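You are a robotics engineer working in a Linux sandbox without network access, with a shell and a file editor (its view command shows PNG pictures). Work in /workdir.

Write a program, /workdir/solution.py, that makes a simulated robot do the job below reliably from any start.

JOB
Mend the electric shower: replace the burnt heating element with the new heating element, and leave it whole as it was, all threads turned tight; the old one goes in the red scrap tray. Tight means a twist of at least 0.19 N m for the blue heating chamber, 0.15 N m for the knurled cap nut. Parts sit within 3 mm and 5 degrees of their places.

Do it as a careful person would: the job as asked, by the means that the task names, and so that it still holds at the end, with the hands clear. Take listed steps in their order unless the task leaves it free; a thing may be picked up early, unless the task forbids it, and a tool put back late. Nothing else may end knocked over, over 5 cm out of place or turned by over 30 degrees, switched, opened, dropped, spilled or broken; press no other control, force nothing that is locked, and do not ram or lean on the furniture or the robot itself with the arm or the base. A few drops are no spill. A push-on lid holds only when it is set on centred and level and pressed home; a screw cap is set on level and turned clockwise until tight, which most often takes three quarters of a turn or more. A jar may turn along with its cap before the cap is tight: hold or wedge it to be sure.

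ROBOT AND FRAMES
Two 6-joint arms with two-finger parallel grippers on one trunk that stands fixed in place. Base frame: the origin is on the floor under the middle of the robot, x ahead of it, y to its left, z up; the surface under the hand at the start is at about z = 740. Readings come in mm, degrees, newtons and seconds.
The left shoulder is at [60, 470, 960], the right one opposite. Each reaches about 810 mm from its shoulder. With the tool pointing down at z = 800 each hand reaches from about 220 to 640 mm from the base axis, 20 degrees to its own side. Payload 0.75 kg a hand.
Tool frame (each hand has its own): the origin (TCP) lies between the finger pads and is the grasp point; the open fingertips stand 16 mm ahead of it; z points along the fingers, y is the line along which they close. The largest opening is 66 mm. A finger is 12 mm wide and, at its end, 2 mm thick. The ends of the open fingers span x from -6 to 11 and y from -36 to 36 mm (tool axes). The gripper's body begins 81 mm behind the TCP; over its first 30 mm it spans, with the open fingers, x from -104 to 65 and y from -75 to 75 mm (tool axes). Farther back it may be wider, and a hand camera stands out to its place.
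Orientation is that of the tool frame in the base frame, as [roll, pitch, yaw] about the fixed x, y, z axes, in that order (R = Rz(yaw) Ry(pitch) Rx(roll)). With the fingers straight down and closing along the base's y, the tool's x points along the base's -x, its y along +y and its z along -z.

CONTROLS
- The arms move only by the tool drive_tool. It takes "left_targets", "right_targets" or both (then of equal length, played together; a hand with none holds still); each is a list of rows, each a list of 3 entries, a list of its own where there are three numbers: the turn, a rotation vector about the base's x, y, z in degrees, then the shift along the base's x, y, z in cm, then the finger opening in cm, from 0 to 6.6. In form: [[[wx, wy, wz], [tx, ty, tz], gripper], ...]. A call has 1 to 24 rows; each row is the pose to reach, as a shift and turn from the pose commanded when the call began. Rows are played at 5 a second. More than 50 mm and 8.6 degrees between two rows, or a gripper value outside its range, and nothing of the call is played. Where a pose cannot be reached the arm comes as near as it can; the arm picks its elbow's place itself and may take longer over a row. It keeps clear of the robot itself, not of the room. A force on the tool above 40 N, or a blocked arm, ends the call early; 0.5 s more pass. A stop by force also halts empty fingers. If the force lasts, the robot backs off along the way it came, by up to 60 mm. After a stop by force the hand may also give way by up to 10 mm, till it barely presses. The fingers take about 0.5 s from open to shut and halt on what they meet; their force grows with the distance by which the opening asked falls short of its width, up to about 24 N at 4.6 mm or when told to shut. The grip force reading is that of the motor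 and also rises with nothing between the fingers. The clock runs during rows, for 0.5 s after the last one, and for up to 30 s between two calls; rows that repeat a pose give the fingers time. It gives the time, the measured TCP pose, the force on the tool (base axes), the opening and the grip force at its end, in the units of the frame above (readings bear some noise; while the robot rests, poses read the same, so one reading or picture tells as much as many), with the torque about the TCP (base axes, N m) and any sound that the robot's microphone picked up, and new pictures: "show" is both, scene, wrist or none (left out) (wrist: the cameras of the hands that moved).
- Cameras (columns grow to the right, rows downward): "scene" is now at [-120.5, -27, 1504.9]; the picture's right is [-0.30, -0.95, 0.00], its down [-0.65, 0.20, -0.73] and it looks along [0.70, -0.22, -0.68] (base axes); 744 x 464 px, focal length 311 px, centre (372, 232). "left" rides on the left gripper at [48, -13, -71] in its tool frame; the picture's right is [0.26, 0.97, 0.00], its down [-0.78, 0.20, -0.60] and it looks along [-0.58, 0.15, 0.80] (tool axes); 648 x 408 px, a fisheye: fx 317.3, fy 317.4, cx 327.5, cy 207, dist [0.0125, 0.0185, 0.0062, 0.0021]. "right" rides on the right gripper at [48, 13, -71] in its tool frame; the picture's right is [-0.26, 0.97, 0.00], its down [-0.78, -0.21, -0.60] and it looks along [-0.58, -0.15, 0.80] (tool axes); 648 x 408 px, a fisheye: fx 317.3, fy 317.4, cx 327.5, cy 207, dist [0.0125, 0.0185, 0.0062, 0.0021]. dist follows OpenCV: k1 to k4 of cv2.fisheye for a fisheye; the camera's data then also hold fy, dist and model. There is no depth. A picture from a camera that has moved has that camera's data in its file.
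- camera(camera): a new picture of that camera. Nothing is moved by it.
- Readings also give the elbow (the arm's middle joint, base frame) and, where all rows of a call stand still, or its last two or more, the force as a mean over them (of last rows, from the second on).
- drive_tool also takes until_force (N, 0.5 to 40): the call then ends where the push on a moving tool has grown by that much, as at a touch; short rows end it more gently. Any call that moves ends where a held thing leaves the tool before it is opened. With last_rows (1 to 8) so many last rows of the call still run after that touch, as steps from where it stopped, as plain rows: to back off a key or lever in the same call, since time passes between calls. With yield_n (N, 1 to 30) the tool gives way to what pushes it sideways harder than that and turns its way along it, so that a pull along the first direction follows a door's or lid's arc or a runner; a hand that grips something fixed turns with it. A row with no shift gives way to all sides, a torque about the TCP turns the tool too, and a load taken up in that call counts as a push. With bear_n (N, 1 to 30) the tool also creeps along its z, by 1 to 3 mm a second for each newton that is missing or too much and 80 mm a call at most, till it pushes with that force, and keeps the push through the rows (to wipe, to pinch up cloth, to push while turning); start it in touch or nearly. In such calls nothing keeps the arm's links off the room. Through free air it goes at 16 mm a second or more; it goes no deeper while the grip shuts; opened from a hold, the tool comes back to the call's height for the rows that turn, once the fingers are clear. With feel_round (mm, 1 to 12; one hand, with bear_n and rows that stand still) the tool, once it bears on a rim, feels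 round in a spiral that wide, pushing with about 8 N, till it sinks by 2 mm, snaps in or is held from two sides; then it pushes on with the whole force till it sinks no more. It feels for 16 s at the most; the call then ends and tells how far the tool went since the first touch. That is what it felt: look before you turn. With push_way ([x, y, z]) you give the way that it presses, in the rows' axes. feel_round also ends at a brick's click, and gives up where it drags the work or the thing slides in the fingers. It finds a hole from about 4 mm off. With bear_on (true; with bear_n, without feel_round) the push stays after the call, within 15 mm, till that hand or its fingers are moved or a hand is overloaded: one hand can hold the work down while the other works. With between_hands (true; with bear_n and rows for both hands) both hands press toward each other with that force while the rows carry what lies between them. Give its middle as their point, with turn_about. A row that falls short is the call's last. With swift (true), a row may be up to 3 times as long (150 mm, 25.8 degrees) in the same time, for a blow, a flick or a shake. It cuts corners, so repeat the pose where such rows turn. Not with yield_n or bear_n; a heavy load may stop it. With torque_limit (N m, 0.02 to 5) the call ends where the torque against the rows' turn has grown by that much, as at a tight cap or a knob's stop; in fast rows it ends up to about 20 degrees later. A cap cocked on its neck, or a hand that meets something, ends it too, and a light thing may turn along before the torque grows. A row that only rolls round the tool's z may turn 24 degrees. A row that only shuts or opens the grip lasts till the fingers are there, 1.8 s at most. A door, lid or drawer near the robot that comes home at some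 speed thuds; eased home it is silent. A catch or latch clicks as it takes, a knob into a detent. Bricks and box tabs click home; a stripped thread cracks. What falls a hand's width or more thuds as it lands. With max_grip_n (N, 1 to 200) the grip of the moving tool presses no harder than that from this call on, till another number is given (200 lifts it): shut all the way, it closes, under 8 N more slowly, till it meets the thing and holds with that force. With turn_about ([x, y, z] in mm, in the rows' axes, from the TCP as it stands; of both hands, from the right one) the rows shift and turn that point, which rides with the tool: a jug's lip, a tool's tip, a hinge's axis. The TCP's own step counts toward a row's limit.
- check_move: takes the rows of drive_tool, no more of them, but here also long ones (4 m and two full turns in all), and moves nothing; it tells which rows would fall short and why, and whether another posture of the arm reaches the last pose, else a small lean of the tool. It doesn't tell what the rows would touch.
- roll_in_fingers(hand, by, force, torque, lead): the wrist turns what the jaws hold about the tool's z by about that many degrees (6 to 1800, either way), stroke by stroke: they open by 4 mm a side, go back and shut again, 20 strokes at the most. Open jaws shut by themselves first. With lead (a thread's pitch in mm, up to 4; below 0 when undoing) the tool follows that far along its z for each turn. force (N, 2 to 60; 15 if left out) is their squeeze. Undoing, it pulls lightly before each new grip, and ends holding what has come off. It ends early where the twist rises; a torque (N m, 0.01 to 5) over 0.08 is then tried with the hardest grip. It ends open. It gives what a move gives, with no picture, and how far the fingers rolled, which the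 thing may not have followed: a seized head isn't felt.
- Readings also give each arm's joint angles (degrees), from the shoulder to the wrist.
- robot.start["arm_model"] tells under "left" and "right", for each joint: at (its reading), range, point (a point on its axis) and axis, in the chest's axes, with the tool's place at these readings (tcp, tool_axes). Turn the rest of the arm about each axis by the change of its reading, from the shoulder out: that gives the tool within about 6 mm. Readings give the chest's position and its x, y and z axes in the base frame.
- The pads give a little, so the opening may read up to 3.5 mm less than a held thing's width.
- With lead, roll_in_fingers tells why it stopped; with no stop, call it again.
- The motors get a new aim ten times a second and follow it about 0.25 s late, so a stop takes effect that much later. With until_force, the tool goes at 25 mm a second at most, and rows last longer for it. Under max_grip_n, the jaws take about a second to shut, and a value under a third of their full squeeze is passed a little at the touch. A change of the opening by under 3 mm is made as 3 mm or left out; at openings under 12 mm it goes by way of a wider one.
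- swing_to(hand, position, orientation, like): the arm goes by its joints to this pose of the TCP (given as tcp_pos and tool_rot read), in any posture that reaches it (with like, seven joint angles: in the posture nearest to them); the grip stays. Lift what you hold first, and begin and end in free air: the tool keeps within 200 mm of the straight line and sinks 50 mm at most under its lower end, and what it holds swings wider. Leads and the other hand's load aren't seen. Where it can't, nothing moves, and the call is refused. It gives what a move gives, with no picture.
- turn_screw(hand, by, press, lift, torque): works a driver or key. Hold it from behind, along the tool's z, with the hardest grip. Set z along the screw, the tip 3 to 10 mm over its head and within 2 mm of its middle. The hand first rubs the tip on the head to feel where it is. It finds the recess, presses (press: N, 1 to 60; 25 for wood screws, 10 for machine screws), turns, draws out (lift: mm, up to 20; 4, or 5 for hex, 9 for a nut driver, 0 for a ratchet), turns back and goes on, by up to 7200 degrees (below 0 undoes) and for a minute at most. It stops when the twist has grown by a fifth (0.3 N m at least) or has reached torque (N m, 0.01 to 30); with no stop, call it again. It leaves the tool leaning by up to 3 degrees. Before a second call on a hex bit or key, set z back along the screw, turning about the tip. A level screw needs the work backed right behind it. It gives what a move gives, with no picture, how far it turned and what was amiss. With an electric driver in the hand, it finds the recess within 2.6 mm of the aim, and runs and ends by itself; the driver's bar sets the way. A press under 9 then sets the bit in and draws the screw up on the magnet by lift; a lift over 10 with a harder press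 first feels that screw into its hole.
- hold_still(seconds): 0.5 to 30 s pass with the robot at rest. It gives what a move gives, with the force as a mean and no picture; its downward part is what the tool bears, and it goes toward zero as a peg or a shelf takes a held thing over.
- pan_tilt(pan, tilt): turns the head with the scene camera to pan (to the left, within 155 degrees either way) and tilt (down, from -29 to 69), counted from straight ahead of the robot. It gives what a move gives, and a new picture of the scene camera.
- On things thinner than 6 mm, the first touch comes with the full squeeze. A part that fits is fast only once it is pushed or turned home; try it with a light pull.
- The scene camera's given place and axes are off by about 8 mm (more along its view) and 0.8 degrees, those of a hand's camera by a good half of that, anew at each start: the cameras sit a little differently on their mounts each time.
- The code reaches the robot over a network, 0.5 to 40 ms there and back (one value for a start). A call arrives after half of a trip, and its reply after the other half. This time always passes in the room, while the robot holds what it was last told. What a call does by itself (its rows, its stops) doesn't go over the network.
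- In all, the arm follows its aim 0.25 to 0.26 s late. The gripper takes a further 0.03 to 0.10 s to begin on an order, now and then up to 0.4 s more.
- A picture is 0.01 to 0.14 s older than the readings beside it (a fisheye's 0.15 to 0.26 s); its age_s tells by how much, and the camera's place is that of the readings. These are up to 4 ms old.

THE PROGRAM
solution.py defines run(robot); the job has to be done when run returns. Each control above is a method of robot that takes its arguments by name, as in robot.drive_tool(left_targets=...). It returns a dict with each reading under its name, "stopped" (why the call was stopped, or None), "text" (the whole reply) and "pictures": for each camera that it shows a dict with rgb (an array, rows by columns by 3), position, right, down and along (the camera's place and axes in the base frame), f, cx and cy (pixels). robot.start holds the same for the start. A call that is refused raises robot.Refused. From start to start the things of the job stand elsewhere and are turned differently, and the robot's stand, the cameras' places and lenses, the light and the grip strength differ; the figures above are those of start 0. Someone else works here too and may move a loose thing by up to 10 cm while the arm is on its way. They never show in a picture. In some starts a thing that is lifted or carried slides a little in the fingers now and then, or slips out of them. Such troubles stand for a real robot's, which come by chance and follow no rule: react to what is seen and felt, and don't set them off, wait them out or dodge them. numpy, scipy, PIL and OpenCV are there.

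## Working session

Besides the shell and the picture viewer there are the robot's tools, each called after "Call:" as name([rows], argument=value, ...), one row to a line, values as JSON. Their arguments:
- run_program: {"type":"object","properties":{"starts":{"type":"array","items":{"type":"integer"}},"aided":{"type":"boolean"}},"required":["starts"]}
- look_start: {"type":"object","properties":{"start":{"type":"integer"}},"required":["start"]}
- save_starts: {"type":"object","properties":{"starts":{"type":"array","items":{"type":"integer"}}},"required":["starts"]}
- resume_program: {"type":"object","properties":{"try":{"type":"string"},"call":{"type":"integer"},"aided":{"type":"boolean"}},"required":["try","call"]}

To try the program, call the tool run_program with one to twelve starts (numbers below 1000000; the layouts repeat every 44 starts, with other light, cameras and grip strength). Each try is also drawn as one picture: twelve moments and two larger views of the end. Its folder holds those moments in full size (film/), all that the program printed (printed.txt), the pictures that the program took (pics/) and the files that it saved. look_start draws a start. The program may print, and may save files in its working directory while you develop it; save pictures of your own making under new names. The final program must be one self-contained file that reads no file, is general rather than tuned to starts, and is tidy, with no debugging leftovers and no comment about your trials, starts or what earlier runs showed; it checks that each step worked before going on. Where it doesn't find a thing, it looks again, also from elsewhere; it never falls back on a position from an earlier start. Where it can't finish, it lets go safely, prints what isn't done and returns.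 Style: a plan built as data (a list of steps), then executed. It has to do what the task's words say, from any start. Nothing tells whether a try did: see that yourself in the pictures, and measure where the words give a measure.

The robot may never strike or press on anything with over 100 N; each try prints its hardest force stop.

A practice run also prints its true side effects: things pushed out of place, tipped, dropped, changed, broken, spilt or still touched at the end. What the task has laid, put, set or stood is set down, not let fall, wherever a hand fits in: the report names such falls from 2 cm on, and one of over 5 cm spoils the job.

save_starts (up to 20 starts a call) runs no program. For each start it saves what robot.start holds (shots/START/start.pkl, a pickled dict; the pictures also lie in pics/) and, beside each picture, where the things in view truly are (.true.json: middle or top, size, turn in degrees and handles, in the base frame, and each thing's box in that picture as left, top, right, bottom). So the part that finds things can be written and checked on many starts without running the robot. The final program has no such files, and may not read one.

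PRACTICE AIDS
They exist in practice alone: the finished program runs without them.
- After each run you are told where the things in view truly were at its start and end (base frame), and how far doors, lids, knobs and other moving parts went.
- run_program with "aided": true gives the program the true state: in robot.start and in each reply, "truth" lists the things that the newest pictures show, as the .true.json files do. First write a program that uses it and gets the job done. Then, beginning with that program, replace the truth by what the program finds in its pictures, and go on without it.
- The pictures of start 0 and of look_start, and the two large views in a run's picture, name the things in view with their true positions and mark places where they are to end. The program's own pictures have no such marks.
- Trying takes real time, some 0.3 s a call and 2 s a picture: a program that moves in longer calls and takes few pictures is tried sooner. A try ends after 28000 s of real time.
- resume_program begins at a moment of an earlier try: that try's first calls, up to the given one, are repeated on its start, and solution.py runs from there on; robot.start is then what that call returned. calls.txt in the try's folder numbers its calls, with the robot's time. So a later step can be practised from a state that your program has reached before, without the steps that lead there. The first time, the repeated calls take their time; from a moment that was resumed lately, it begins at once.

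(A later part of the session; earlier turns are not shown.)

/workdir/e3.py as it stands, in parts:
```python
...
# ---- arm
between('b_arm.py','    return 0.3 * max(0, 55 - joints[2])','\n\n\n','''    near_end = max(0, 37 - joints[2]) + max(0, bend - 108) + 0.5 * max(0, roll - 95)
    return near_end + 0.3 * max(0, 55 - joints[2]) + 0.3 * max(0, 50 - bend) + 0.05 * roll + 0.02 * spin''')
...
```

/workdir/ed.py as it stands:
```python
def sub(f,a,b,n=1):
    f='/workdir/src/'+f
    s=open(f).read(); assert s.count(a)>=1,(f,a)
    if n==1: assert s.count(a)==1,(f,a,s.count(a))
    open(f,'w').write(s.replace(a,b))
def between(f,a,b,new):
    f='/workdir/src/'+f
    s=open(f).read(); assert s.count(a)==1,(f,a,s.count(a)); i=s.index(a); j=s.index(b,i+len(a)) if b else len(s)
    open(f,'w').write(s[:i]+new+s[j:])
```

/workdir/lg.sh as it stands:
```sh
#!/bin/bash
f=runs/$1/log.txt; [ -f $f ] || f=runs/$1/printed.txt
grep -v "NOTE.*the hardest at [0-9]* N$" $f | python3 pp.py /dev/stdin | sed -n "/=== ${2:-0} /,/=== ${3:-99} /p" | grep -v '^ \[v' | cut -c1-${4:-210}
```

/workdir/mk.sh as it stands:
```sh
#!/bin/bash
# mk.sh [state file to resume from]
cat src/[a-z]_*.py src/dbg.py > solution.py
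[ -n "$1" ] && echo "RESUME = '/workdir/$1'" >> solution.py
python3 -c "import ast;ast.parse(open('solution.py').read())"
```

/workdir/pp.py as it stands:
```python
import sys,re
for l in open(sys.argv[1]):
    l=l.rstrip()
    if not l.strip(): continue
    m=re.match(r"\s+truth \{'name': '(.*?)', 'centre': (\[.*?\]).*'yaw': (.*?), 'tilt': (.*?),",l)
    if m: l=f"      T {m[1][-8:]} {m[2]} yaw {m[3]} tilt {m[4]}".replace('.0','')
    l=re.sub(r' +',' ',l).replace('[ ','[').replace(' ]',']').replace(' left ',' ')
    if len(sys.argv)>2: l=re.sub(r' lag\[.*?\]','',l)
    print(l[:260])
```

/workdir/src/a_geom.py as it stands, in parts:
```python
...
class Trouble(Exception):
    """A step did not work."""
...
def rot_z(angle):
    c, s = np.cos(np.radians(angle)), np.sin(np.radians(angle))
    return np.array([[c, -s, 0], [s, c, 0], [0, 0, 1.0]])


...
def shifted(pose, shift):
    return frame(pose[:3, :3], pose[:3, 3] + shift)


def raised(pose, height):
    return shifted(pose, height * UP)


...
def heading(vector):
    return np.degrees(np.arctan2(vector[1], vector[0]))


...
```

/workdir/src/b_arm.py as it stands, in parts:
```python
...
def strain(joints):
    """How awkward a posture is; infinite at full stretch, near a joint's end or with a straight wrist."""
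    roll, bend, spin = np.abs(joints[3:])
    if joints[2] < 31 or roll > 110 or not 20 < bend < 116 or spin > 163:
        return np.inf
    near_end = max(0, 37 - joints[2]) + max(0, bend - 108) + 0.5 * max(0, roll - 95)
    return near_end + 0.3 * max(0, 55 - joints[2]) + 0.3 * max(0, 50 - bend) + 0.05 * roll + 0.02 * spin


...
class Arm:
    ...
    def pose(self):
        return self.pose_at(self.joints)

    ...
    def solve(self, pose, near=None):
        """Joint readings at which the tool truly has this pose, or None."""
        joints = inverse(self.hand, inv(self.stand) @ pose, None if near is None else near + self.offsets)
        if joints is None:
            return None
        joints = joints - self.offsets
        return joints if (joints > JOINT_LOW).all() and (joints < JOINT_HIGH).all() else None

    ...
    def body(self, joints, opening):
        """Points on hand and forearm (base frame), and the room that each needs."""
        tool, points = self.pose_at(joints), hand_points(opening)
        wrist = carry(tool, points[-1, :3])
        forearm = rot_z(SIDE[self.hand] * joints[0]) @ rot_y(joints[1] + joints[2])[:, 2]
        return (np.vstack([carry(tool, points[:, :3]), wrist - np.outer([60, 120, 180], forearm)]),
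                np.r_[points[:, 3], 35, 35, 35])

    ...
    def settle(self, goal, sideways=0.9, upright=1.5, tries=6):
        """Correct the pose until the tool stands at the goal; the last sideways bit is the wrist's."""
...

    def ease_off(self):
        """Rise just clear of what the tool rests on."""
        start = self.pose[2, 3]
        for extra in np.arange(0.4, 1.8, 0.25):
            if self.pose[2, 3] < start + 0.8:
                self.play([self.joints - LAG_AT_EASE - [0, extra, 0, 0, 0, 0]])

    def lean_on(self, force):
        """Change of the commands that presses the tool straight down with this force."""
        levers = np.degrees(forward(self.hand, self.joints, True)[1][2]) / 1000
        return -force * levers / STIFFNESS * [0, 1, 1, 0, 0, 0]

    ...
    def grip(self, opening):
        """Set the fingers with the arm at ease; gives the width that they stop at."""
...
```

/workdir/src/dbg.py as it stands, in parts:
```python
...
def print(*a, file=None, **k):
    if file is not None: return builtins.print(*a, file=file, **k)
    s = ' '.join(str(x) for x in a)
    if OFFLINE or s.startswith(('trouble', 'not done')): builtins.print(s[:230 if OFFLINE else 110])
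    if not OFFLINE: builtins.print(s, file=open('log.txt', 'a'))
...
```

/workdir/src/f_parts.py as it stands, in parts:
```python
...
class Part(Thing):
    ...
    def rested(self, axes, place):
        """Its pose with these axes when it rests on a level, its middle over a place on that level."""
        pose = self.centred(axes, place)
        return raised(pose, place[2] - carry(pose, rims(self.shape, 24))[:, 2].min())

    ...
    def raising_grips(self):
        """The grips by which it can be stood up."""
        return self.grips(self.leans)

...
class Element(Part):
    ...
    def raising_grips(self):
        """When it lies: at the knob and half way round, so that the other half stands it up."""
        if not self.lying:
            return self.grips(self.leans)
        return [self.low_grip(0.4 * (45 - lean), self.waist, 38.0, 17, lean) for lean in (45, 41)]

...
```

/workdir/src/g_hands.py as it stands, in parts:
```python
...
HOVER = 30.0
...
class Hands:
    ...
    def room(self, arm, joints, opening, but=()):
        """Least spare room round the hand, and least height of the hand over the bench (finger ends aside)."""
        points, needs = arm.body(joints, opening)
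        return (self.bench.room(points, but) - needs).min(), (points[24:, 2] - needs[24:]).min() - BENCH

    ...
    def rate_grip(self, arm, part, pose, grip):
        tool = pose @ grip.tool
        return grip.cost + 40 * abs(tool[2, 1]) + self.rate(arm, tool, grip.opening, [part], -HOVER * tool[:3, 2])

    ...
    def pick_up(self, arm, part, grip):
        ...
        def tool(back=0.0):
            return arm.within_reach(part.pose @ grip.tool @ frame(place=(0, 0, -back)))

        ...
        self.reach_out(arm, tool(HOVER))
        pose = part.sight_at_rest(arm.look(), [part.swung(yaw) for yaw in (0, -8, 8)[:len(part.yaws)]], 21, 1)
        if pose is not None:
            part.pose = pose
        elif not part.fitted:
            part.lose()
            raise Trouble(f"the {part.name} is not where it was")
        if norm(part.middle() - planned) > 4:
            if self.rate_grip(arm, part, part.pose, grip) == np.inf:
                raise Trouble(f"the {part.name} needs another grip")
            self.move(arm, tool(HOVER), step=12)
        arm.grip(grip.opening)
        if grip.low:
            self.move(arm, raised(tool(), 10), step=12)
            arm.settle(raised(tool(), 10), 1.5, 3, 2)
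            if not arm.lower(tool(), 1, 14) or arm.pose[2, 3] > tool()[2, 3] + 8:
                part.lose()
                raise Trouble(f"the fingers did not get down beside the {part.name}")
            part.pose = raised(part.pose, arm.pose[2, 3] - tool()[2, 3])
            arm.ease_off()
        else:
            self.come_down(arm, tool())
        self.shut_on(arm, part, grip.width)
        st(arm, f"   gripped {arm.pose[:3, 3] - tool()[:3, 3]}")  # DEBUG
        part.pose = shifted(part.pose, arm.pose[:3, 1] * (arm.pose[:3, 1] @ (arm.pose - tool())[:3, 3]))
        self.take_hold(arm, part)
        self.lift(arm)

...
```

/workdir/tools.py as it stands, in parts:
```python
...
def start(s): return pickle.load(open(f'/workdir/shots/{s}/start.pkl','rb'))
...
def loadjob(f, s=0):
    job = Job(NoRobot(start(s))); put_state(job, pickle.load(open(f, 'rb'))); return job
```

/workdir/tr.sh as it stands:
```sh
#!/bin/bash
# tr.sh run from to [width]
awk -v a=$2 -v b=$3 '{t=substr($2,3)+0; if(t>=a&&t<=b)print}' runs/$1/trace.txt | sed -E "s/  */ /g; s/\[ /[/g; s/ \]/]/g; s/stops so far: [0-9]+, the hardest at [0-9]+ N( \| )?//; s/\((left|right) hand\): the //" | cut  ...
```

```bash
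cd /workdir; for s in 14 15 17 19 22; do echo "-- $s"; ./lg.sh 023_start$s 3 4 170 | grep -v " T [gbkr]\|^tray\|^patches" | head -24; done; grep -h "gripped" runs/023_*/log.txt | sed -E 's/  */ /g' | cut -c1-40 | tr '\n' ';'
```

```text
-- 14
=== 3 stand the new element ready: call 51 t=None cpu=3
 sight new element [(0.78, 0.02), (0.76, 0.02), (0.45, -0.11), (0.43, 0.02), (0.42, -0.11)] p[480.04 -71.08 748.38] z[-0.46 0.89 0.02] yaw-152.3
 choose new element 80.5 ('right', 45, 'p[468.65 -49.36 755.63] z[-0.23 0.44 -0.87] yaw117.7', 36.0)
 sight new element [(0.77, 0.02), (0.76, 0.02), (0.75, 0.02)] p[481.1 -70.28 749.25] z[-0.46 0.89 0.02] yaw-152.9
trouble (stand the new element ready): the right arm cannot reach [470. -48. 754.]
 choose new element 80.6 ('right', 45, 'p[469.93 -48.45 756.46] z[-0.23 0.45 -0.87] yaw117.1', 36.0)
 sight new element [(0.74, 0.02), (0.71, 0.02), (0.71, 0.02)] p[481.05 -70.2 749.45] z[-0.45 0.89 0.02] yaw-153.1
trouble (stand the new element ready): the right arm cannot reach [470. -48. 750.]
 choose new element 80.5 ('right', 45, 'p[469.95 -48.33 756.71] z[-0.23 0.45 -0.87] yaw116.9', 36.0)
 sight new element [(0.77, 0.02), (0.76, 0.02), (0.73, 0.02)] p[480.88 -70.18 749.32] z[-0.46 0.89 0.02] yaw-152.8
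trouble (stand the new element ready): the right arm cannot reach [470. -48. 754.]
 choose new element 80.6 ('right', 45, 'p[469.67 -48.37 756.57] z[-0.23 0.44 -0.87] yaw117.2', 36.0)
 sight new element [(0.77, 0.02), (0.76, 0.02), (0.75, 0.02)] p[481.14 -70.19 749.73] z[-0.46 0.89 0.02] yaw-152.9
trouble (stand the new element ready): the right arm cannot reach [470. -48. 754.]
 choose new element 80.6 ('right', 45, 'p[469.95 -48.37 756.9] z[-0.23 0.44 -0.87] yaw117.1', 36.0)
 sight new element [(0.79, 0.02), (0.77, 0.02), (0.76, 0.02)] p[480.98 -70.29 749.36] z[-0.45 0.89 0.02] yaw-153.0
trouble (stand the new element ready): the right arm cannot reach [470. -48. 750.]
 choose new element 80.5 ('right', 45, 'p[469.86 -48.43 756.54] z[-0.23 0.45 -0.87] yaw117.0', 36.0)
 sight new element [(0.76, 0.02), (0.75, 0.02), (0.74, 0.02)] p[480.99 -70.03 749.08] z[-0.46 0.89 0.02] yaw-152.7
trouble (stand the new element ready): the right arm cannot reach [470. -48. 754.]
 choose new element 80.7 ('right', 45, 'p[469.75 -48.24 756.33] z[-0.23 0.44 -0.87] yaw117.3', 36.0)
 sight new element [(0.76, 0.02), (0.73, 0.02), (0.69, 0.02)] p[481.25 -69.78 748.14] z[-0.46 0.89 0.02] yaw-152.6
trouble (stand the new element ready): the right arm cannot reach [470. -48. 753.]
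 choose new element 86.0 ('right', 45, 'p[470.84 -49.27 757.43] z[0.23 0.12 -0.97] yaw-152.6', 66.0)
-- 15
=== 3 stand the new element ready: call 61 t=None cpu=3
 sight new element [(0.35, 0.02), (0.3, 1.0), (0.29, -0.11), (0.28, -0.11), (0.27, 1.0)] p[512.91 4.39 748.36] z[-0.09 1. 0.02] yaw-174.9
 sight new element [(0.37, 0.28), (0.36, 1.0), (0.36, 1.0), (0.35, 0.87), (0.35, 0.54)] p[536.82 29.8 767.94] z[-0.18 0.94 0.28] yaw-168.9
 sight new element [(0.82, 0.03), (0.68, -0.11), (0.64, -0.11), (0.64, 0.02), (0.6, 0.02)] p[331.95 13.37 749.05] z[-0.3 -0.95 0.03] yaw-17.3
 choose new element 34.7 ('left', 25, 'p[323.18 -14.78 757.03] z[-0. 0. -1.] yaw72.7', 36.0)
 sight new element [(0.21, 0.02), (0.15, 0.02), (0.14, 0.02)] p[346.83 1.94 748.69] z[-0.2 -0.98 0.02] yaw-11.7
trouble (stand the new element ready): the new element is not where it was
 sight new element [(0.76, 0.02), (0.61, 0.02), (0.51, -0.11), (0.48, -0.11), (0.48, -0.11)] p[354.44 -36.3 747.52] z[0.11 -0.99 0.02] yaw6.6
 choose new element 42.3 ('left', 25, 'p[357.8 -65.44 756.91] z[0.03 -0.26 -0.97] yaw96.6', 36.0)
 sight new element [(0.78, 0.02), (0.63, 0.03), (0.54, 0.02)] p[356.43 -36.69 746.74] z[0.1 -1. 0.02] yaw5.5
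 gripped [0.54 -0.82 1.65] t=170.0 p[359.78 -66.71 758.15] tilt[1.4 -15.18] F[-0.4 -0.4 -0.3] T[-0.07 -0.06 0.03] w16.3
 T new heating element [369.0, -49.0, 749.0] yaw 8.0 tilt 89
 sight new element [(0.76, -0.0)] p[426.07 337.37 778.3] z[-0.76 -0.65 -0.] yaw-49.1
 hold changed by [0.5 1.14 0.76 -2.14 -3.29 1.]
 set down [402.22 312.24 759.01] True t=182.7 p[402.75 311.87 760.09] tilt[-15.08 -7.61] F[-2.7 2.4 6.2] T[0.13 0.01 -0.03] w16.3
 T new heating element [409.0, 329.0, 749.0] yaw -49.0 tilt 89
 choose new element 13.5 ('left', 0, 'p[391.74 303.55 756.97] z[0.54 0.45 -0.71] yaw-140.0', 38.0)
 sight new element [(0.78, 0.02), (0.48, 0.01), (0.47, 0.01)] p[423.8 333.51 748.92] z[-0.77 -0.63 0.02] yaw-50.7
 gripped [1.7 -2.62 1.29] t=205.2 p[390.77 302.43 759.26] tilt[31.51 25.32] F[-0.2 0.2 0.7] T[0.06 -0.05 0.04] w16.5
 T new heating element [410.0, 327.0, 750.0] yaw -50.0 tilt 90
 sight new element [(0.68, 1.0)] p[422.34 281.89 766.03] z[0. -0. 1.] yaw-38.7
 hold changed by [0.51 -0.19 -0.78 -0.24 -0.45 1.36]
 set down [431.86 288.84 786.22] True t=217.8 p[432.39 288.53 788.61] tilt[-26.04 -30.18] F[-0.7 1.7 8.5] T[0.08 0.24 -0.07] w16.5
 T new heating element [427.0, 293.0, 763.0] yaw -34.0 tilt 1
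-- 17
=== 3 stand the new element ready: call 53 t=None cpu=3
 sight new element [(0.78, 0.02), (0.76, 0.02), (0.64, -0.11), (0.63, -0.11), (0.59, 0.02)] p[310.91 -126.57 748.96] z[-0.92 -0.39 0.02] yaw-67.1
 choose new element 109.6 ('right', 45, 'p[290.69 -137.79 758.76] z[-0.19 0.46 -0.87] yaw-67.1', 66.0)
 sight new element [(0.78, 0.02), (0.78, 0.02), (0.77, 0.02)] p[310.33 -124.98 748.53] z[-0.92 -0.38 0.02] yaw-67.7
 gripped [1.38 0.85 2.96] t=117.1 right p[291.37 -135.12 762.04] tilt[-10.75 26.73] F[-0.4 -0.3 0.6] T[0.02 -0.04 0.03] w44.9
 T new heating element [295.0, -129.0, 750.0] yaw -67.0 tilt 90
 sight new element [(0.67, -0.02)] p[332.79 139.41 772.95] z[-0.77 0.63 -0.02] yaw-129.4
 hold changed by [0.09 0.16 0.17 -2.58 -0.17 0.4]
 set down [316.63 153.73 761.27] True t=135.2 right p[318.27 156.38 761.84] tilt[18.99 24.5] F[-3.3 -7.3 7.9] T[-0.05 -0.04 -0.03] w44.9
 T new heating element [319.0, 163.0, 749.0] yaw -130.0 tilt 88
 choose new element 37.2 ('left', 25, 'p[318.49 159.61 756.] z[0. 0. -1.] yaw140.0', 36.0)
 sight new element [(0.1, 0.02), (0.09, 0.02), (0.07, 0.02)] p[325.14 131.21 748.06] z[-0.84 0.53 0.02] yaw-122.3
trouble (stand the new element ready): the new element is not where it was
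 sight new element [(0.81, 0.02), (0.53, -0.11), (0.52, 0.02), (0.5, -0.11), (0.5, -0.11)] p[413.64 147.21 747.78] z[0.28 0.96 0.02] yaw163.4
 choose new element 54.4 ('left', 25, 'p[421.86 174.87 757.56] z[0.14 0.48 -0.87] yaw-106.6', 36.0)
 sight new element [(0.82, 0.02), (0.66, 0.02), (0.52, 0.02)] p[414.17 146.69 748.02] z[0.29 0.96 0.02] yaw163.3
 gripped [1.21 0.29 1.35] t=178.6 p[423.7 174.62 759.96] tilt[8.47 27.65] F[-1.2 1. 0.8] T[-0.07 -0.01 -0.01] w16.5
 T new heating element [421.0, 175.0, 750.0] yaw 162.0 tilt 88
 sight new element [(0.69, 0.02)] p[297.85 122.07 779.01] z[0.78 0.63 0.02] yaw128.9
 hold changed by [-0.53 -0.05 0.18 -1.11 -1.05 -0.76]
 set down [323.45 142.32 758.98] True t=188.1 p[324.16 140.33 759.29] tilt[21.42 19.6] F[-3.4 4.6 11.2] T[0.07 0.22 -0.01] w16.3
 T new heating element [319.0, 143.0, 749.0] yaw 129.0 tilt 89
 choose new element 10.3 ('left', 0, 'p[335.5 150.09 756.97] z[-0.54 -0.45 -0.71] yaw40.0', 38.0)
 sight new element [(0.86, 0.03), (0.56, 0.02), (0.5, 0.03)] p[300.77 123.4 748.28] z[0.78 0.62 0.03] yaw128.5
-- 19
=== 3 stand the new element ready: call 52 t=None cpu=3
 sight new element [(0.69, 0.02), (0.68, 0.03), (0.53, -0.11), (0.46, -0.11), (0.45, -0.11)] p[390.4 -246.66 746.58] z[0.73 -0.68 0.02] yaw46.9
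 choose new element 80.9 ('right', 45, 'p[415.01 -269.65 754.73] z[-0.19 0.18 -0.97] yaw136.9', 36.0)
 sight new element [(0.69, 0.02), (0.67, 0.02), (0.32, 0.02)] p[389.45 -246.75 746.26] z[0.73 -0.69 0.02] yaw46.6
 gripped [1.9 0.28 2.36] t=104.0 right p[415.81 -269.62 756.21] tilt[-9.81 10.3] F[1.1 1. 0.6] T[0.02 0.13 0.02] w16.5
 T new heating element [408.0, -266.0, 750.0] yaw 44.0 tilt 90
 sight new element [(0.68, 0.01)] p[302.75 -226.56 779.83] z[-0.16 0.99 0.01] yaw-170.8
 hold changed by [-0.42 -0.84 1.55 -1.13 0.34 -0.47]
 set down [298.06 -191.71 757.69] True t=117.8 right p[298.46 -190.62 757.17] tilt[2.5 -13.07] F[-2.5 -2.9 9.1] T[-0.19 0.06 -0.06] w16.5
 T new heating element [300.0, -209.0, 749.0] yaw -172.0 tilt 91
 choose new element 20.2 ('left', 0, 'p[296.68 -181.82 757.32] z[0.11 -0.65 -0.75] yaw100.0', 38.0)
 sight new element [(0.57, 0.01), (0.53, 0.01), (0.37, 0.02)] p[304.83 -240.45 749.56] z[-0.14 0.99 0.01] yaw-172.2
trouble (stand the new element ready): the new element needs another grip
 choose new element 78.9 ('right', 45, 'p[300.28 -207.22 759.05] z[0.07 -0.5 -0.87] yaw97.8', 36.0)
 sight new element [(0.74, 0.02), (0.58, 0.02), (0.36, 0.02)] p[303.81 -224.63 748.81] z[-0.16 0.99 0.02] yaw-170.9
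 gripped [0.53 1.94 2.98] t=165.0 right p[299.02 -189.59 761.28] tilt[4.03 -27.76] F[-0.3 -1.1 -0.4] T[0.03 -0.04 0.05] w16.5
 T new heating element [300.0, -210.0, 749.0] yaw -171.0 tilt 89
 sight new element [(0.73, 0.06)] p[302.58 212.86 770.92] z[-0.17 -0.98 0.06] yaw-9.7
 hold changed by [-0.14 1.69 -0.45 -1.14 0.5 0.26]
 set down [297.69 177.91 760.49] True t=180.4 right p[298.29 180.12 762.5] tilt[6.05 28.87] F[-3. -4.7 5.7] T[-0.11 0.05 -0.01] w16.5
 T new heating element [301.0, 188.0, 749.0] yaw -10.0 tilt 90
 choose new element 13.4 ('left', 0, 'p[296.79 172.63 756.97] z[0.12 0.7 -0.71] yaw-100.0', 38.0)
 sight new element [(0.74, 0.03), (0.53, 0.02), (0.47, 0.02)] p[305.93 212.28 748.58] z[-0.17 -0.98 0.03] yaw-9.9
 gripped [1.74 -0.87 3.26] t=207.6 p[299.92 167.18 762.41] tilt[7.25 39.99] F[-0.2 0.6 -0.3] T[-0.02 0. -0.03] w16.2
-- 22
=== 3 stand the new element ready: call 62 t=None cpu=3
 sight new element [(0.78, 0.03), (0.77, 0.03), (0.54, -0.11), (0.39, -0.11), (0.36, -0.11)] p[378.87 -31.8 748.94] z[0.58 -0.82 0.03] yaw35.4
 choose new element 43.4 ('left', 25, 'p[395.86 -55.71 758.42] z[0.15 -0.21 -0.97] yaw125.4', 36.0)
 sight new element [(0.81, 0.02), (0.81, 0.02), (0.81, 0.02)] p[378.71 -30.73 749.25] z[0.56 -0.83 0.02] yaw33.9
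 gripped [4.62 -1.37 1.45] t=100.9 p[399.7 -56.45 760.16] tilt[9.23 -12.46] F[-0.6 0.3 0.6] T[-0.03 0.02 0.] w16.6
 T new heating element [388.0, -58.0, 750.0] yaw 35.0 tilt 89
 sight new element [(0.53, 0.03)] p[378.96 242.94 777.91] z[0.51 0.86 0.03] yaw149.6
 hold changed by [0.4 -0.82 0.58 1.84 3.1 -0.27]
 set down [393.95 273.91 758.27] True t=116.8 p[395.53 273.37 757.04] tilt[10.65 12.02] F[-4.6 2.2 13.5] T[0.01 0.05 0.] w16.6
 T new heating element [391.0, 255.0, 749.0] yaw 150.0 tilt 90
 choose new element 13.5 ('left', 0, 'p[402.29 281.99 757.32] z[-0.33 -0.57 -0.75] yaw60.0', 38.0)
 sight new element [(0.82, 0.03), (0.63, 0.03), (0.42, 0.03)] p[378.04 246.98 747.33] z[0.5 0.87 0.03] yaw150.3
trouble (stand the new element ready): the new element needs another grip
 choose new element 42.9 ('left', 25, 'p[390.19 268.25 755.28] z[0. -0. -1.] yaw60.3', 36.0)
 sight new element [(0.77, 0.01), (0.73, 0.02), (0.65, 0.02)] p[378.24 245.42 747.96] z[0.5 0.86 0.01] yaw149.7
 gripped [0.14 -1.46 1.33] t=147.6 p[390.74 265.11 755.51] tilt[-0.02 -0.4] F[0. 0.6 -0.3] T[-0.05 -0.09 -0.01] w16.3
 T new heating element [391.0, 255.0, 749.0] yaw 150.0 tilt 89
 sight new element [(0.78, 0.04)] p[375.76 244.53 775.78] z[0.48 0.88 0.04] yaw151.2
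 hold changed by [0.03 -0.74 0.61 1.12 -0.64 1.17]
 set down [390.65 264.92 756.18] True t=155.6 p[391.38 264.67 754.52] tilt[-0.63 -1.74] F[-7.1 4.6 20.2] T[0.31 0.11 0.] w16.3
 T new heating element [391.0, 254.0, 749.0] yaw 149.0 tilt 90
 choose new element 13.5 ('left', 0, 'p[401.43 282.29 757.32] z[-0.33 -0.57 -0.75] yaw60.0', 38.0)
 sight new element [(0.82, 0.02), (0.6, 0.02), (0.47, 0.02)] p[379.26 245.28 747.15] z[0.5 0.87 0.02] yaw150.0
 gripped [6.12 -0.78 2.31] t=174.4 p[407.6 282.93 758.2] tilt[-17.7 -32.75] F[-0.3 -0.1 0.5] T[0. 0.03 -0.02] w16.6
 gripped [-0.6 -0.86 2.64] t=97.7 left p; gripped [-0.23 0.64 2.66] t=127.0 left ; gripped [-1.08 -2.41 2.05] t=196.6 righ; gripped [-0.68 -5.75 5.28] t=231.1 left; gripped [ 0.54 -0.82 1.65] t=170.0 left; gripped [ 1.7 -2.62 1.29] t=205.2 left ; gripped [ 1.45 -7.54 1.74] t=93.0 left ; gripped [-0.49 -2.97 4.47] t=126.4 left; gripped [1.38 0.85 2.96] t=117.1 right ; gripped [1.21 0.29 1.35] t=178.6 left p; gripped [ 1.5 -0.55 3.05] t=211.1 left ; gripped [-0.37 -1.58 3.41] t=125.2 left; gripped [1.29 0.39 1.66] t=164.2 left p; gripped [1.9 0.28 2.36] t=104.0 right p; gripped [0.53 1.94 2.98] t=165.0 right ; gripped [ 1.74 -0.87 3.26] t=207.6 left; gripped [-0.6 -2.34 2.69] t=121.6 left ; gripped [ 0.66 -0.16 1.47] t=114.4 righ; gripped [ 0.05 -0.01 1.08] t=147.4 left; gripped [0.57 0.29 1.88] t=177.5 left p; gripped [ 4.62 -1.37 1.45] t=100.9 left; gripped [ 0.14 -1.46 1.33] t=147.6 left; gripped [ 6.12 -0.78 2.31] t=174.4 left; gripped [-0.17 -0.05 2.36] t=94.1 left ; gripped [ 2.38 -0.45 0.78] t=124.7 left; gripped [-1.1 0.92 1.78] t=94.8 left p[; gripped [1.73 0.87 3.93] t=121.1 left p;
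```

```bash
cd /workdir; ./tr.sh 023_start22 165 177; echo; ./tr.sh 023_start16 85 94; echo; ./tr.sh 023_start14 222 232; echo; ./tr.sh 023_start14 88 100
```

```text
#127 t=165.8 l n3 p[400.02 283.25 764.94] z[-0.33 -0.57 -0.75] j[10.3 38.5 104.4 48.5 61.4 -141.2] lag[0.01 0.56 -0.1 -0.27 0.42 -0.12] F[0.1 -0.6 1.] T[-0.03 0.09 -0.08] w36.3 
#128 t=166.8 l n2 p[401.67 284.01 763.23] z[-0.33 -0.56 -0.76] j[10.3 38.6 104.4 48.4 60.6 -140.7] lag[-0.11 0.33 -0.01 0.17 0.08 -0.18] F[0.2 -0.6 0.6] T[-0.07 0.04 -0.01] w36.3 
#129 t=167.7 l n2 p[400.16 283.63 768.22] z[-0.34 -0.57 -0.75] j[10.1 38.1 104.4 48.5 61.8 -140.6] lag[0.15 1.86 -0.01 -0.26 0.45 0.45] F[1.4 -0.4 -1.2] T[0.01 0.01 -0.05] w36.3 
#130 t=169.4 l n6 p[403.54 283.66 755.89] z[-0.33 -0.57 -0.75] j[10.1 40. 103.7 49.1 60.4 -141.9] lag[0.11 0.17 0.37 -0.22 0.56 0.38] F[-7.1 2.1 11.6] T[0.07 0.14 -0.07] w36.6 
#131 t=170.2 l n1 p[403.63 283.53 756.13] z[-0.33 -0.57 -0.75] j[10.1 40. 103.7 49.2 60.4 -141.9] lag[0.02 1.51 0.35 0.09 0.06 -0.03] F[-1.8 0.2 2.3] T[-0.11 0.03 -0.02] w36.1 
#132 t=171.5 l n1 p[404.13 283.52 756.12] z[-0.32 -0.57 -0.76] j[10.1 40. 103.7 49.2 60.3 -141.6] lag[0.03 1.78 0.3 0.03 -0.03 0.26] F[0.1 0.7 -1.3] T[-0.05 0.07 -0.04] w39.1 
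#133 t=172.2 l n1 p[404.69 283.41 756.17] z[-0.32 -0.57 -0.76] j[10.1 40. 103.7 49.2 60.2 -141.4] lag[0.05 2.04 0.26 0.02 0. 0.18] F[-0.5 -0.3 -0.8] T[-0.03 0.03 0.01] w39.1 
#134 t=173.0 l n1 p[406.61 282.98 758.15] z[-0.31 -0.57 -0.76] j[10.1 39.6 103.6 49.3 60.1 -141.6] lag[0.03 1.97 0.31 0.16 -0.12 -0.2] F[0.4 -0.2 -1.9] T[-0.04 0.02 -0.06] w39.1 
#135 t=174.4 l n2 p[407.6 282.93 758.2] z[-0.31 -0.57 -0.76] j[10.1 39.6 103.6 49.4 59.8 -141.5] lag[0.02 1.1 0.32 0.13 -0.15 0.06] F[-0.3 -0.1 0.5] T[0. 0.03 -0.02] w16.6 
#136 t=176.2 l n6 p[409.65 283.24 774.59] z[-0.3 -0.57 -0.76] j[10.1 37.2 103.8 48.5 61.1 -139.5] lag[-0.01 1.96 -0.27 0.1 -0.32 0.2] F[3.3 -1. -1.7] T[0.02 0. 0.01] w16.6 

#63 t=85.9 l n3 p[315.65 1.74 768.79] z[0.2 0.05 -0.98] j[65.7 48.7 70.9 -15.1 60.1 -6.8] lag[-0.32 0.55 -0.03 0.38 0.57 -0.] F[-0.9 0.1 0.9] T[0.04 0.06 0.02] w36.0 
#64 t=86.8 l n2 p[310.53 -2.95 769.82] z[0.2 0.04 -0.98] j[66.4 48.6 70.9 -15.2 59.7 -6.4] lag[0.11 2.15 -0.04 0.27 0.17 -0.01] F[1.3 -2.1 -1.9] T[-0.02 0.04 0.04] w36.0 
#65 t=87.7 l n2 p[312.11 -1.04 771.49] z[0.21 0.05 -0.98] j[66.4 48.5 70.9 -15.9 60.2 -6.1] lag[-0.11 1.87 -0.04 0.31 0.33 -0.33] F[-1.4 0.1 -2.1] T[-0.06 0.02 -0.01] w36.0 
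#66 t=89.4 l n6 p[311.26 -2.84 760.56] z[0.21 0.04 -0.98] j[66.4 49.5 71.3 -15.7 58.2 -6.2] lag[0.4 -0.06 0.32 -0.37 0.02 0.17] F[-3. 6.1 5.8] T[0.06 0.09 -0.03] w36.0 
#67 t=90.6 l n3 p[312.25 -4.83 760.69] z[0.21 0.03 -0.98] j[66.4 49.7 70.9 -15.7 58.1 -6.2] lag[0.38 -0.29 0.7 -0.32 0.31 -0.32] F[-3.8 8.3 7.8] T[0.17 0.22 -0.08] w36.0 
#68 t=91.3 l n1 p[312.34 -6.23 761.28] z[0.21 0.03 -0.98] j[66.5 49.7 70.8 -15.8 58. -5.8] lag[0.11 1.54 0.23 -0.09 -0.11 0.38] F[0.4 1. -0.7] T[-0.03 0. 0.02] w36.0 
#69 t=92.0 l n1 p[312.99 -7.73 761.64] z[0.22 0.02 -0.98] j[66.5 49.7 70.7 -15.9 57.6 -5.6] lag[0.04 1.81 0.26 -0.07 -0.28 0.16] F[-0.5 0. -1.] T[0.02 -0.02 0.02] w36.0 
#70 t=93.0 l n2 p[314.15 -9.66 762.43] z[0.22 0.01 -0.97] j[66.5 49.7 70.6 -16.2 57.1 -5.2] lag[0.05 1.13 0.25 -0.23 -0.39 0.41] F[-0.4 -0.9 0.] T[0.07 0.04 0.] w16.0 

#159 t=222.6 l n2 p[359.29 -71.23 778.13] z[0.49 -0.43 -0.76] j[66.3 48.2 80.1 -54.4 20.8 69.7] lag[-0.07 1.17 0.22 -0.29 -0.21 0.55] F[-0.4 -0.4 -0.1] T[0.07 -0.04 0.04] w38.1 
#160 t=223.8 l n3 p[378.77 -85.4 773.98] z[0.5 -0.44 -0.75] j[65. 52. 73.4 -49.9 21.4 64.1] lag[-0.15 -0.03 0.41 0.16 -0.5 0.09] F[-1. 2.7 1.6] T[-0.07 -0.03 -0.08] w38.1 
#161 t=224.7 l n2 p[374.68 -84.5 767.94] z[0.5 -0.42 -0.75] j[65.5 52.6 73.4 -50.8 22.2 64.9] lag[0.1 0.52 -0.35 -0.38 0.27 0.46] F[-0.6 -1.1 1.2] T[0.02 0.03 0.03] w38.1 
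#162 t=226.4 l n6 p[375.56 -85.33 760.11] z[0.5 -0.43 -0.75] j[65.3 53.6 73.2 -52.1 21.1 66.2] lag[0.21 -0.02 0.53 0.54 0.41 -0.55] F[-3.9 5.6 5.1] T[0.04 0.15 -0.01] w37.8 
#163 t=227.1 l n1 p[375.52 -85.85 760.07] z[0.5 -0.43 -0.75] j[65.3 53.6 73.1 -51.7 20.8 65.6] lag[-0.05 1.56 0.31 0.42 -0.23 -0.63] F[1.2 -0.1 0.] T[0.04 0.01 0.] w38.1 
#164 t=228.0 l n1 p[374.98 -87.24 760.76] z[0.49 -0.44 -0.75] j[65.2 53.6 73.2 -51.3 20.3 65.2] lag[-0.02 1.75 0.33 0.44 -0.44 -0.43] F[0.8 -1.7 -1.8] T[0.06 0.05 0.04] w38.1 
#165 t=228.7 l n1 p[374.64 -86.78 760.36] z[0.49 -0.44 -0.75] j[65.2 53.6 73.1 -50.6 20.4 64.6] lag[0.01 2.03 0.32 0.73 0.19 -0.62] F[0.2 0. -1.9] T[0.01 -0.02 0.] w38.1 
#166 t=229.4 l n1 p[374.46 -86.97 760.52] z[0.49 -0.44 -0.75] j[65.2 53.5 73.1 -50.3 20.4 64.3] lag[0.03 2.29 0.28 0.35 0.09 -0.32] F[0.5 -2.1 -2.2] T[-0.04 0. -0.02] w38.1 
#167 t=230.2 l n1 p[375.01 -88.58 765.16] z[0.49 -0.45 -0.75] j[65.2 53.1 73.1 -50.3 20.3 64.2] lag[0.01 2.15 0.33 0.02 -0.06 -0.12] F[0.8 -2.7 -2.7] T[0.05 0. 0.07] w38.1 
#168 t=231.1 l n2 p[374.56 -89.36 765.39] z[0.49 -0.45 -0.75] j[65.2 53.1 73.1 -50.3 20.1 64.1] lag[0.05 1.15 0.32 0.04 -0.13 -0.11] F[0.3 -1.6 0.3] T[0.1 -0.01 0.02] w16.7 

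#60 t=90.7 r n18 p[472.99 -63.15 778.51] z[-0.23 0.45 -0.86] j[34.9 62.8 45.6 30.9 72.5 84.6] lag[-0.12 -0.16 2.38 0.42 -0.71 -0.88] F[-4.1 -2.4 2.1] T[-0.05 0.05 0.07] w66.0 
#61 t=91.6 r n2 p[476.47 -62.67 781.66] z[-0.23 0.44 -0.87] j[34.9 63.6 43.1 30.1 73.9 85.6] lag[-0.13 0.65 -0.06 -0. 0.31 0.12] F[-5.2 -2.7 1.1] T[0.05 -0.01 -0.02] w66.0 
#62 t=92.3 r n1 p[476.59 -62.66 781.67] z[-0.23 0.44 -0.87] j[34.9 63.6 43.1 30.1 73.9 85.6] lag[-0.12 0.3 0.7 0.22 -0.17 -0.22] F[-4.5 -3.4 0.6] T[0.06 -0.07 -0.05] w66.0 
#64 t=93.4 r n2 p[477.08 -62.26 783.65] z[-0.23 0.44 -0.87] j[34.9 63.6 42.6 30. 74.3 85.6] lag[0.03 1.21 -0.19 -0.05 0.49 -0.02] F[0.9 1.2 -0.2] T[-0.05 -0.01 0.05] w36.1 
#65 t=94.5 r n3 p[470.75 -48.52 765.21] z[-0.23 0.45 -0.86] j[36.3 66.1 41.4 30.6 72.2 86.7] lag[-0.21 0.73 0.12 -0.05 0.53 -0.25] F[-4.6 -3.1 1.4] T[-0.07 0.07 0.08] w36.1 
#66 t=95.2 r n1 p[470.66 -48.48 764.29] z[-0.23 0.45 -0.87] j[36.3 66. 41.8 30.6 71.9 86.7] lag[0.05 1.07 0.67 0.06 -0.3 -0.] F[3.6 2.2 0.4] T[-0.03 0.01 0.] w36.1 
#67 t=96.6 r n2 p[470.5 -48.62 764.09] z[-0.23 0.45 -0.87] j[36.3 66. 41.8 30.6 71.8 86.7] lag[0.02 1.14 0.39 0.04 0.06 -0.03] F[1.5 1.7 0.5] T[-0.02 0.06 0.03] w48.0 
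#68 t=97.9 r n4 p[469.88 -49.52 791.75] z[-0.23 0.44 -0.87] j[36.4 63. 42.3 29.9 74.1 88.4] lag[0.06 2.08 0.16 -0.02 -0.23 -0.05] F[4.7 4. -1.9] T[0.01 0.02 -0.02] w48.0 
```

```bash
cd /workdir; python3 - <<'EOF'
from tools import *
m=start(0)['arm_model']['left']
for j in (m['joints'] if 'joints' in m else m): print(j if not isinstance(j,dict) else (j.get('at'),j.get('range')))
EOF
python3 - <<'EOF'
from ed import *
between('b_arm.py','    def ease_off(self):','    def lean_on(self, force):','')
sub('g_hands.py','''            arm.ease_off()
''','''            arm.settle(raised(tool(), 2), 1.5, 1.3)
''')
sub('b_arm.py','''    if joints[2] < 31 or roll > 110''','''    if joints[1] > 65 or joints[2] < 31 or roll > 110''')
sub('b_arm.py','''    near_end = max(0, 37 - joints[2]) + max(0, bend - 108) + 0.5 * max(0, roll - 95)''','''    near_end = np.maximum(0, [2 * (joints[1] - 61), 37 - joints[2], 25 - bend, bend - 108, (roll - 95) / 2, spin - 155]).sum()''')
sub('g_hands.py','''            if self.rate_grip(arm, part, part.pose, grip) == np.inf:
                raise Trouble(f"the {part.name} needs another grip")
''','''            joints = arm.solve(raised(part.pose @ grip.tool, -8))
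            if joints is None or self.room(arm, arm.solve(tool()), grip.opening, [part])[0] < -2.5:
                raise Trouble(f"the {part.name} needs another grip")
''')
EOF
./lg.sh 023_start22 3 4 | grep -B3 -A1 "needs another"; python3 - <<'EOF'
from tools import *
job=loadjob('runs/023_start22/state_04.pkl'); part=job.new
z=np.array([0.5,0.87,0.03]); part.pose=part.rested(rot_z(heading(z))@part.rests[0],np.r_[(np.array([378.04,246.98,747])+23*z)[:2],740.])
for g in part.raising_grips():
    t=part.pose@g.tool; j=job.left.solve(t); print(j,strain(j),job.room(job.left,j,38,[part]), job.left.solve(shifted(t,-HOVER*t[:3,2])))
    pts,needs=job.left.body(j,38); r=job.bench.room(pts,[part])-needs; print(pts[r.argmin()], r.min())
EOF
```

```text
at
range
point
axis
slides
tcp
tool_axes
 T new heating element [391.0, 255.0, 749.0] yaw 150.0 tilt 90
 choose new element 13.5 ('left', 0, 'p[402.29 281.99 757.32] z[-0.33 -0.57 -0.75] yaw60.0', 38.0)
 sight new element [(0.82, 0.03), (0.63, 0.03), (0.42, 0.03)] p[378.04 246.98 747.33] z[0.5 0.87 0.03] yaw150.3
trouble (stand the new element ready): the new element needs another grip
 choose new element 42.9 ('left', 25, 'p[390.19 268.25 755.28] z[0. -0. -1.] yaw60.3', 36.0)
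[   8.52   41.36  103.31   51.2    63.64 -144.39] 5.448012951285756 (np.float64(42.024659531250606), np.float64(10.142135623731065)) [   5.85   39.09  101.85   48.38   67.4  -142.7 ]
[ 367.89  423.85 1045.04] 42.024659531250606
[   9.91   39.44  104.64   49.1    60.3  -142.03] 5.2955568923887855 (np.float64(54.0), np.float64(14.706848099538888)) [   7.38   36.88  103.36   46.31   64.15 -140.31]
[465.49 399.14 908.04] 54.0
```

```bash
cd /workdir; python3 -c "
from tools import *
print(start(0)['arm_model']['left']['range'])"; ./mk.sh; echo "STOP=4" >> solution.py
```

```text
[[-175.0, 175.0], [-104.0, 70.0], [0.0, 0.0], [2.0, 178.0], [-175.0, 175.0], [-105.0, 126.0], [-175.0, 175.0]]
```

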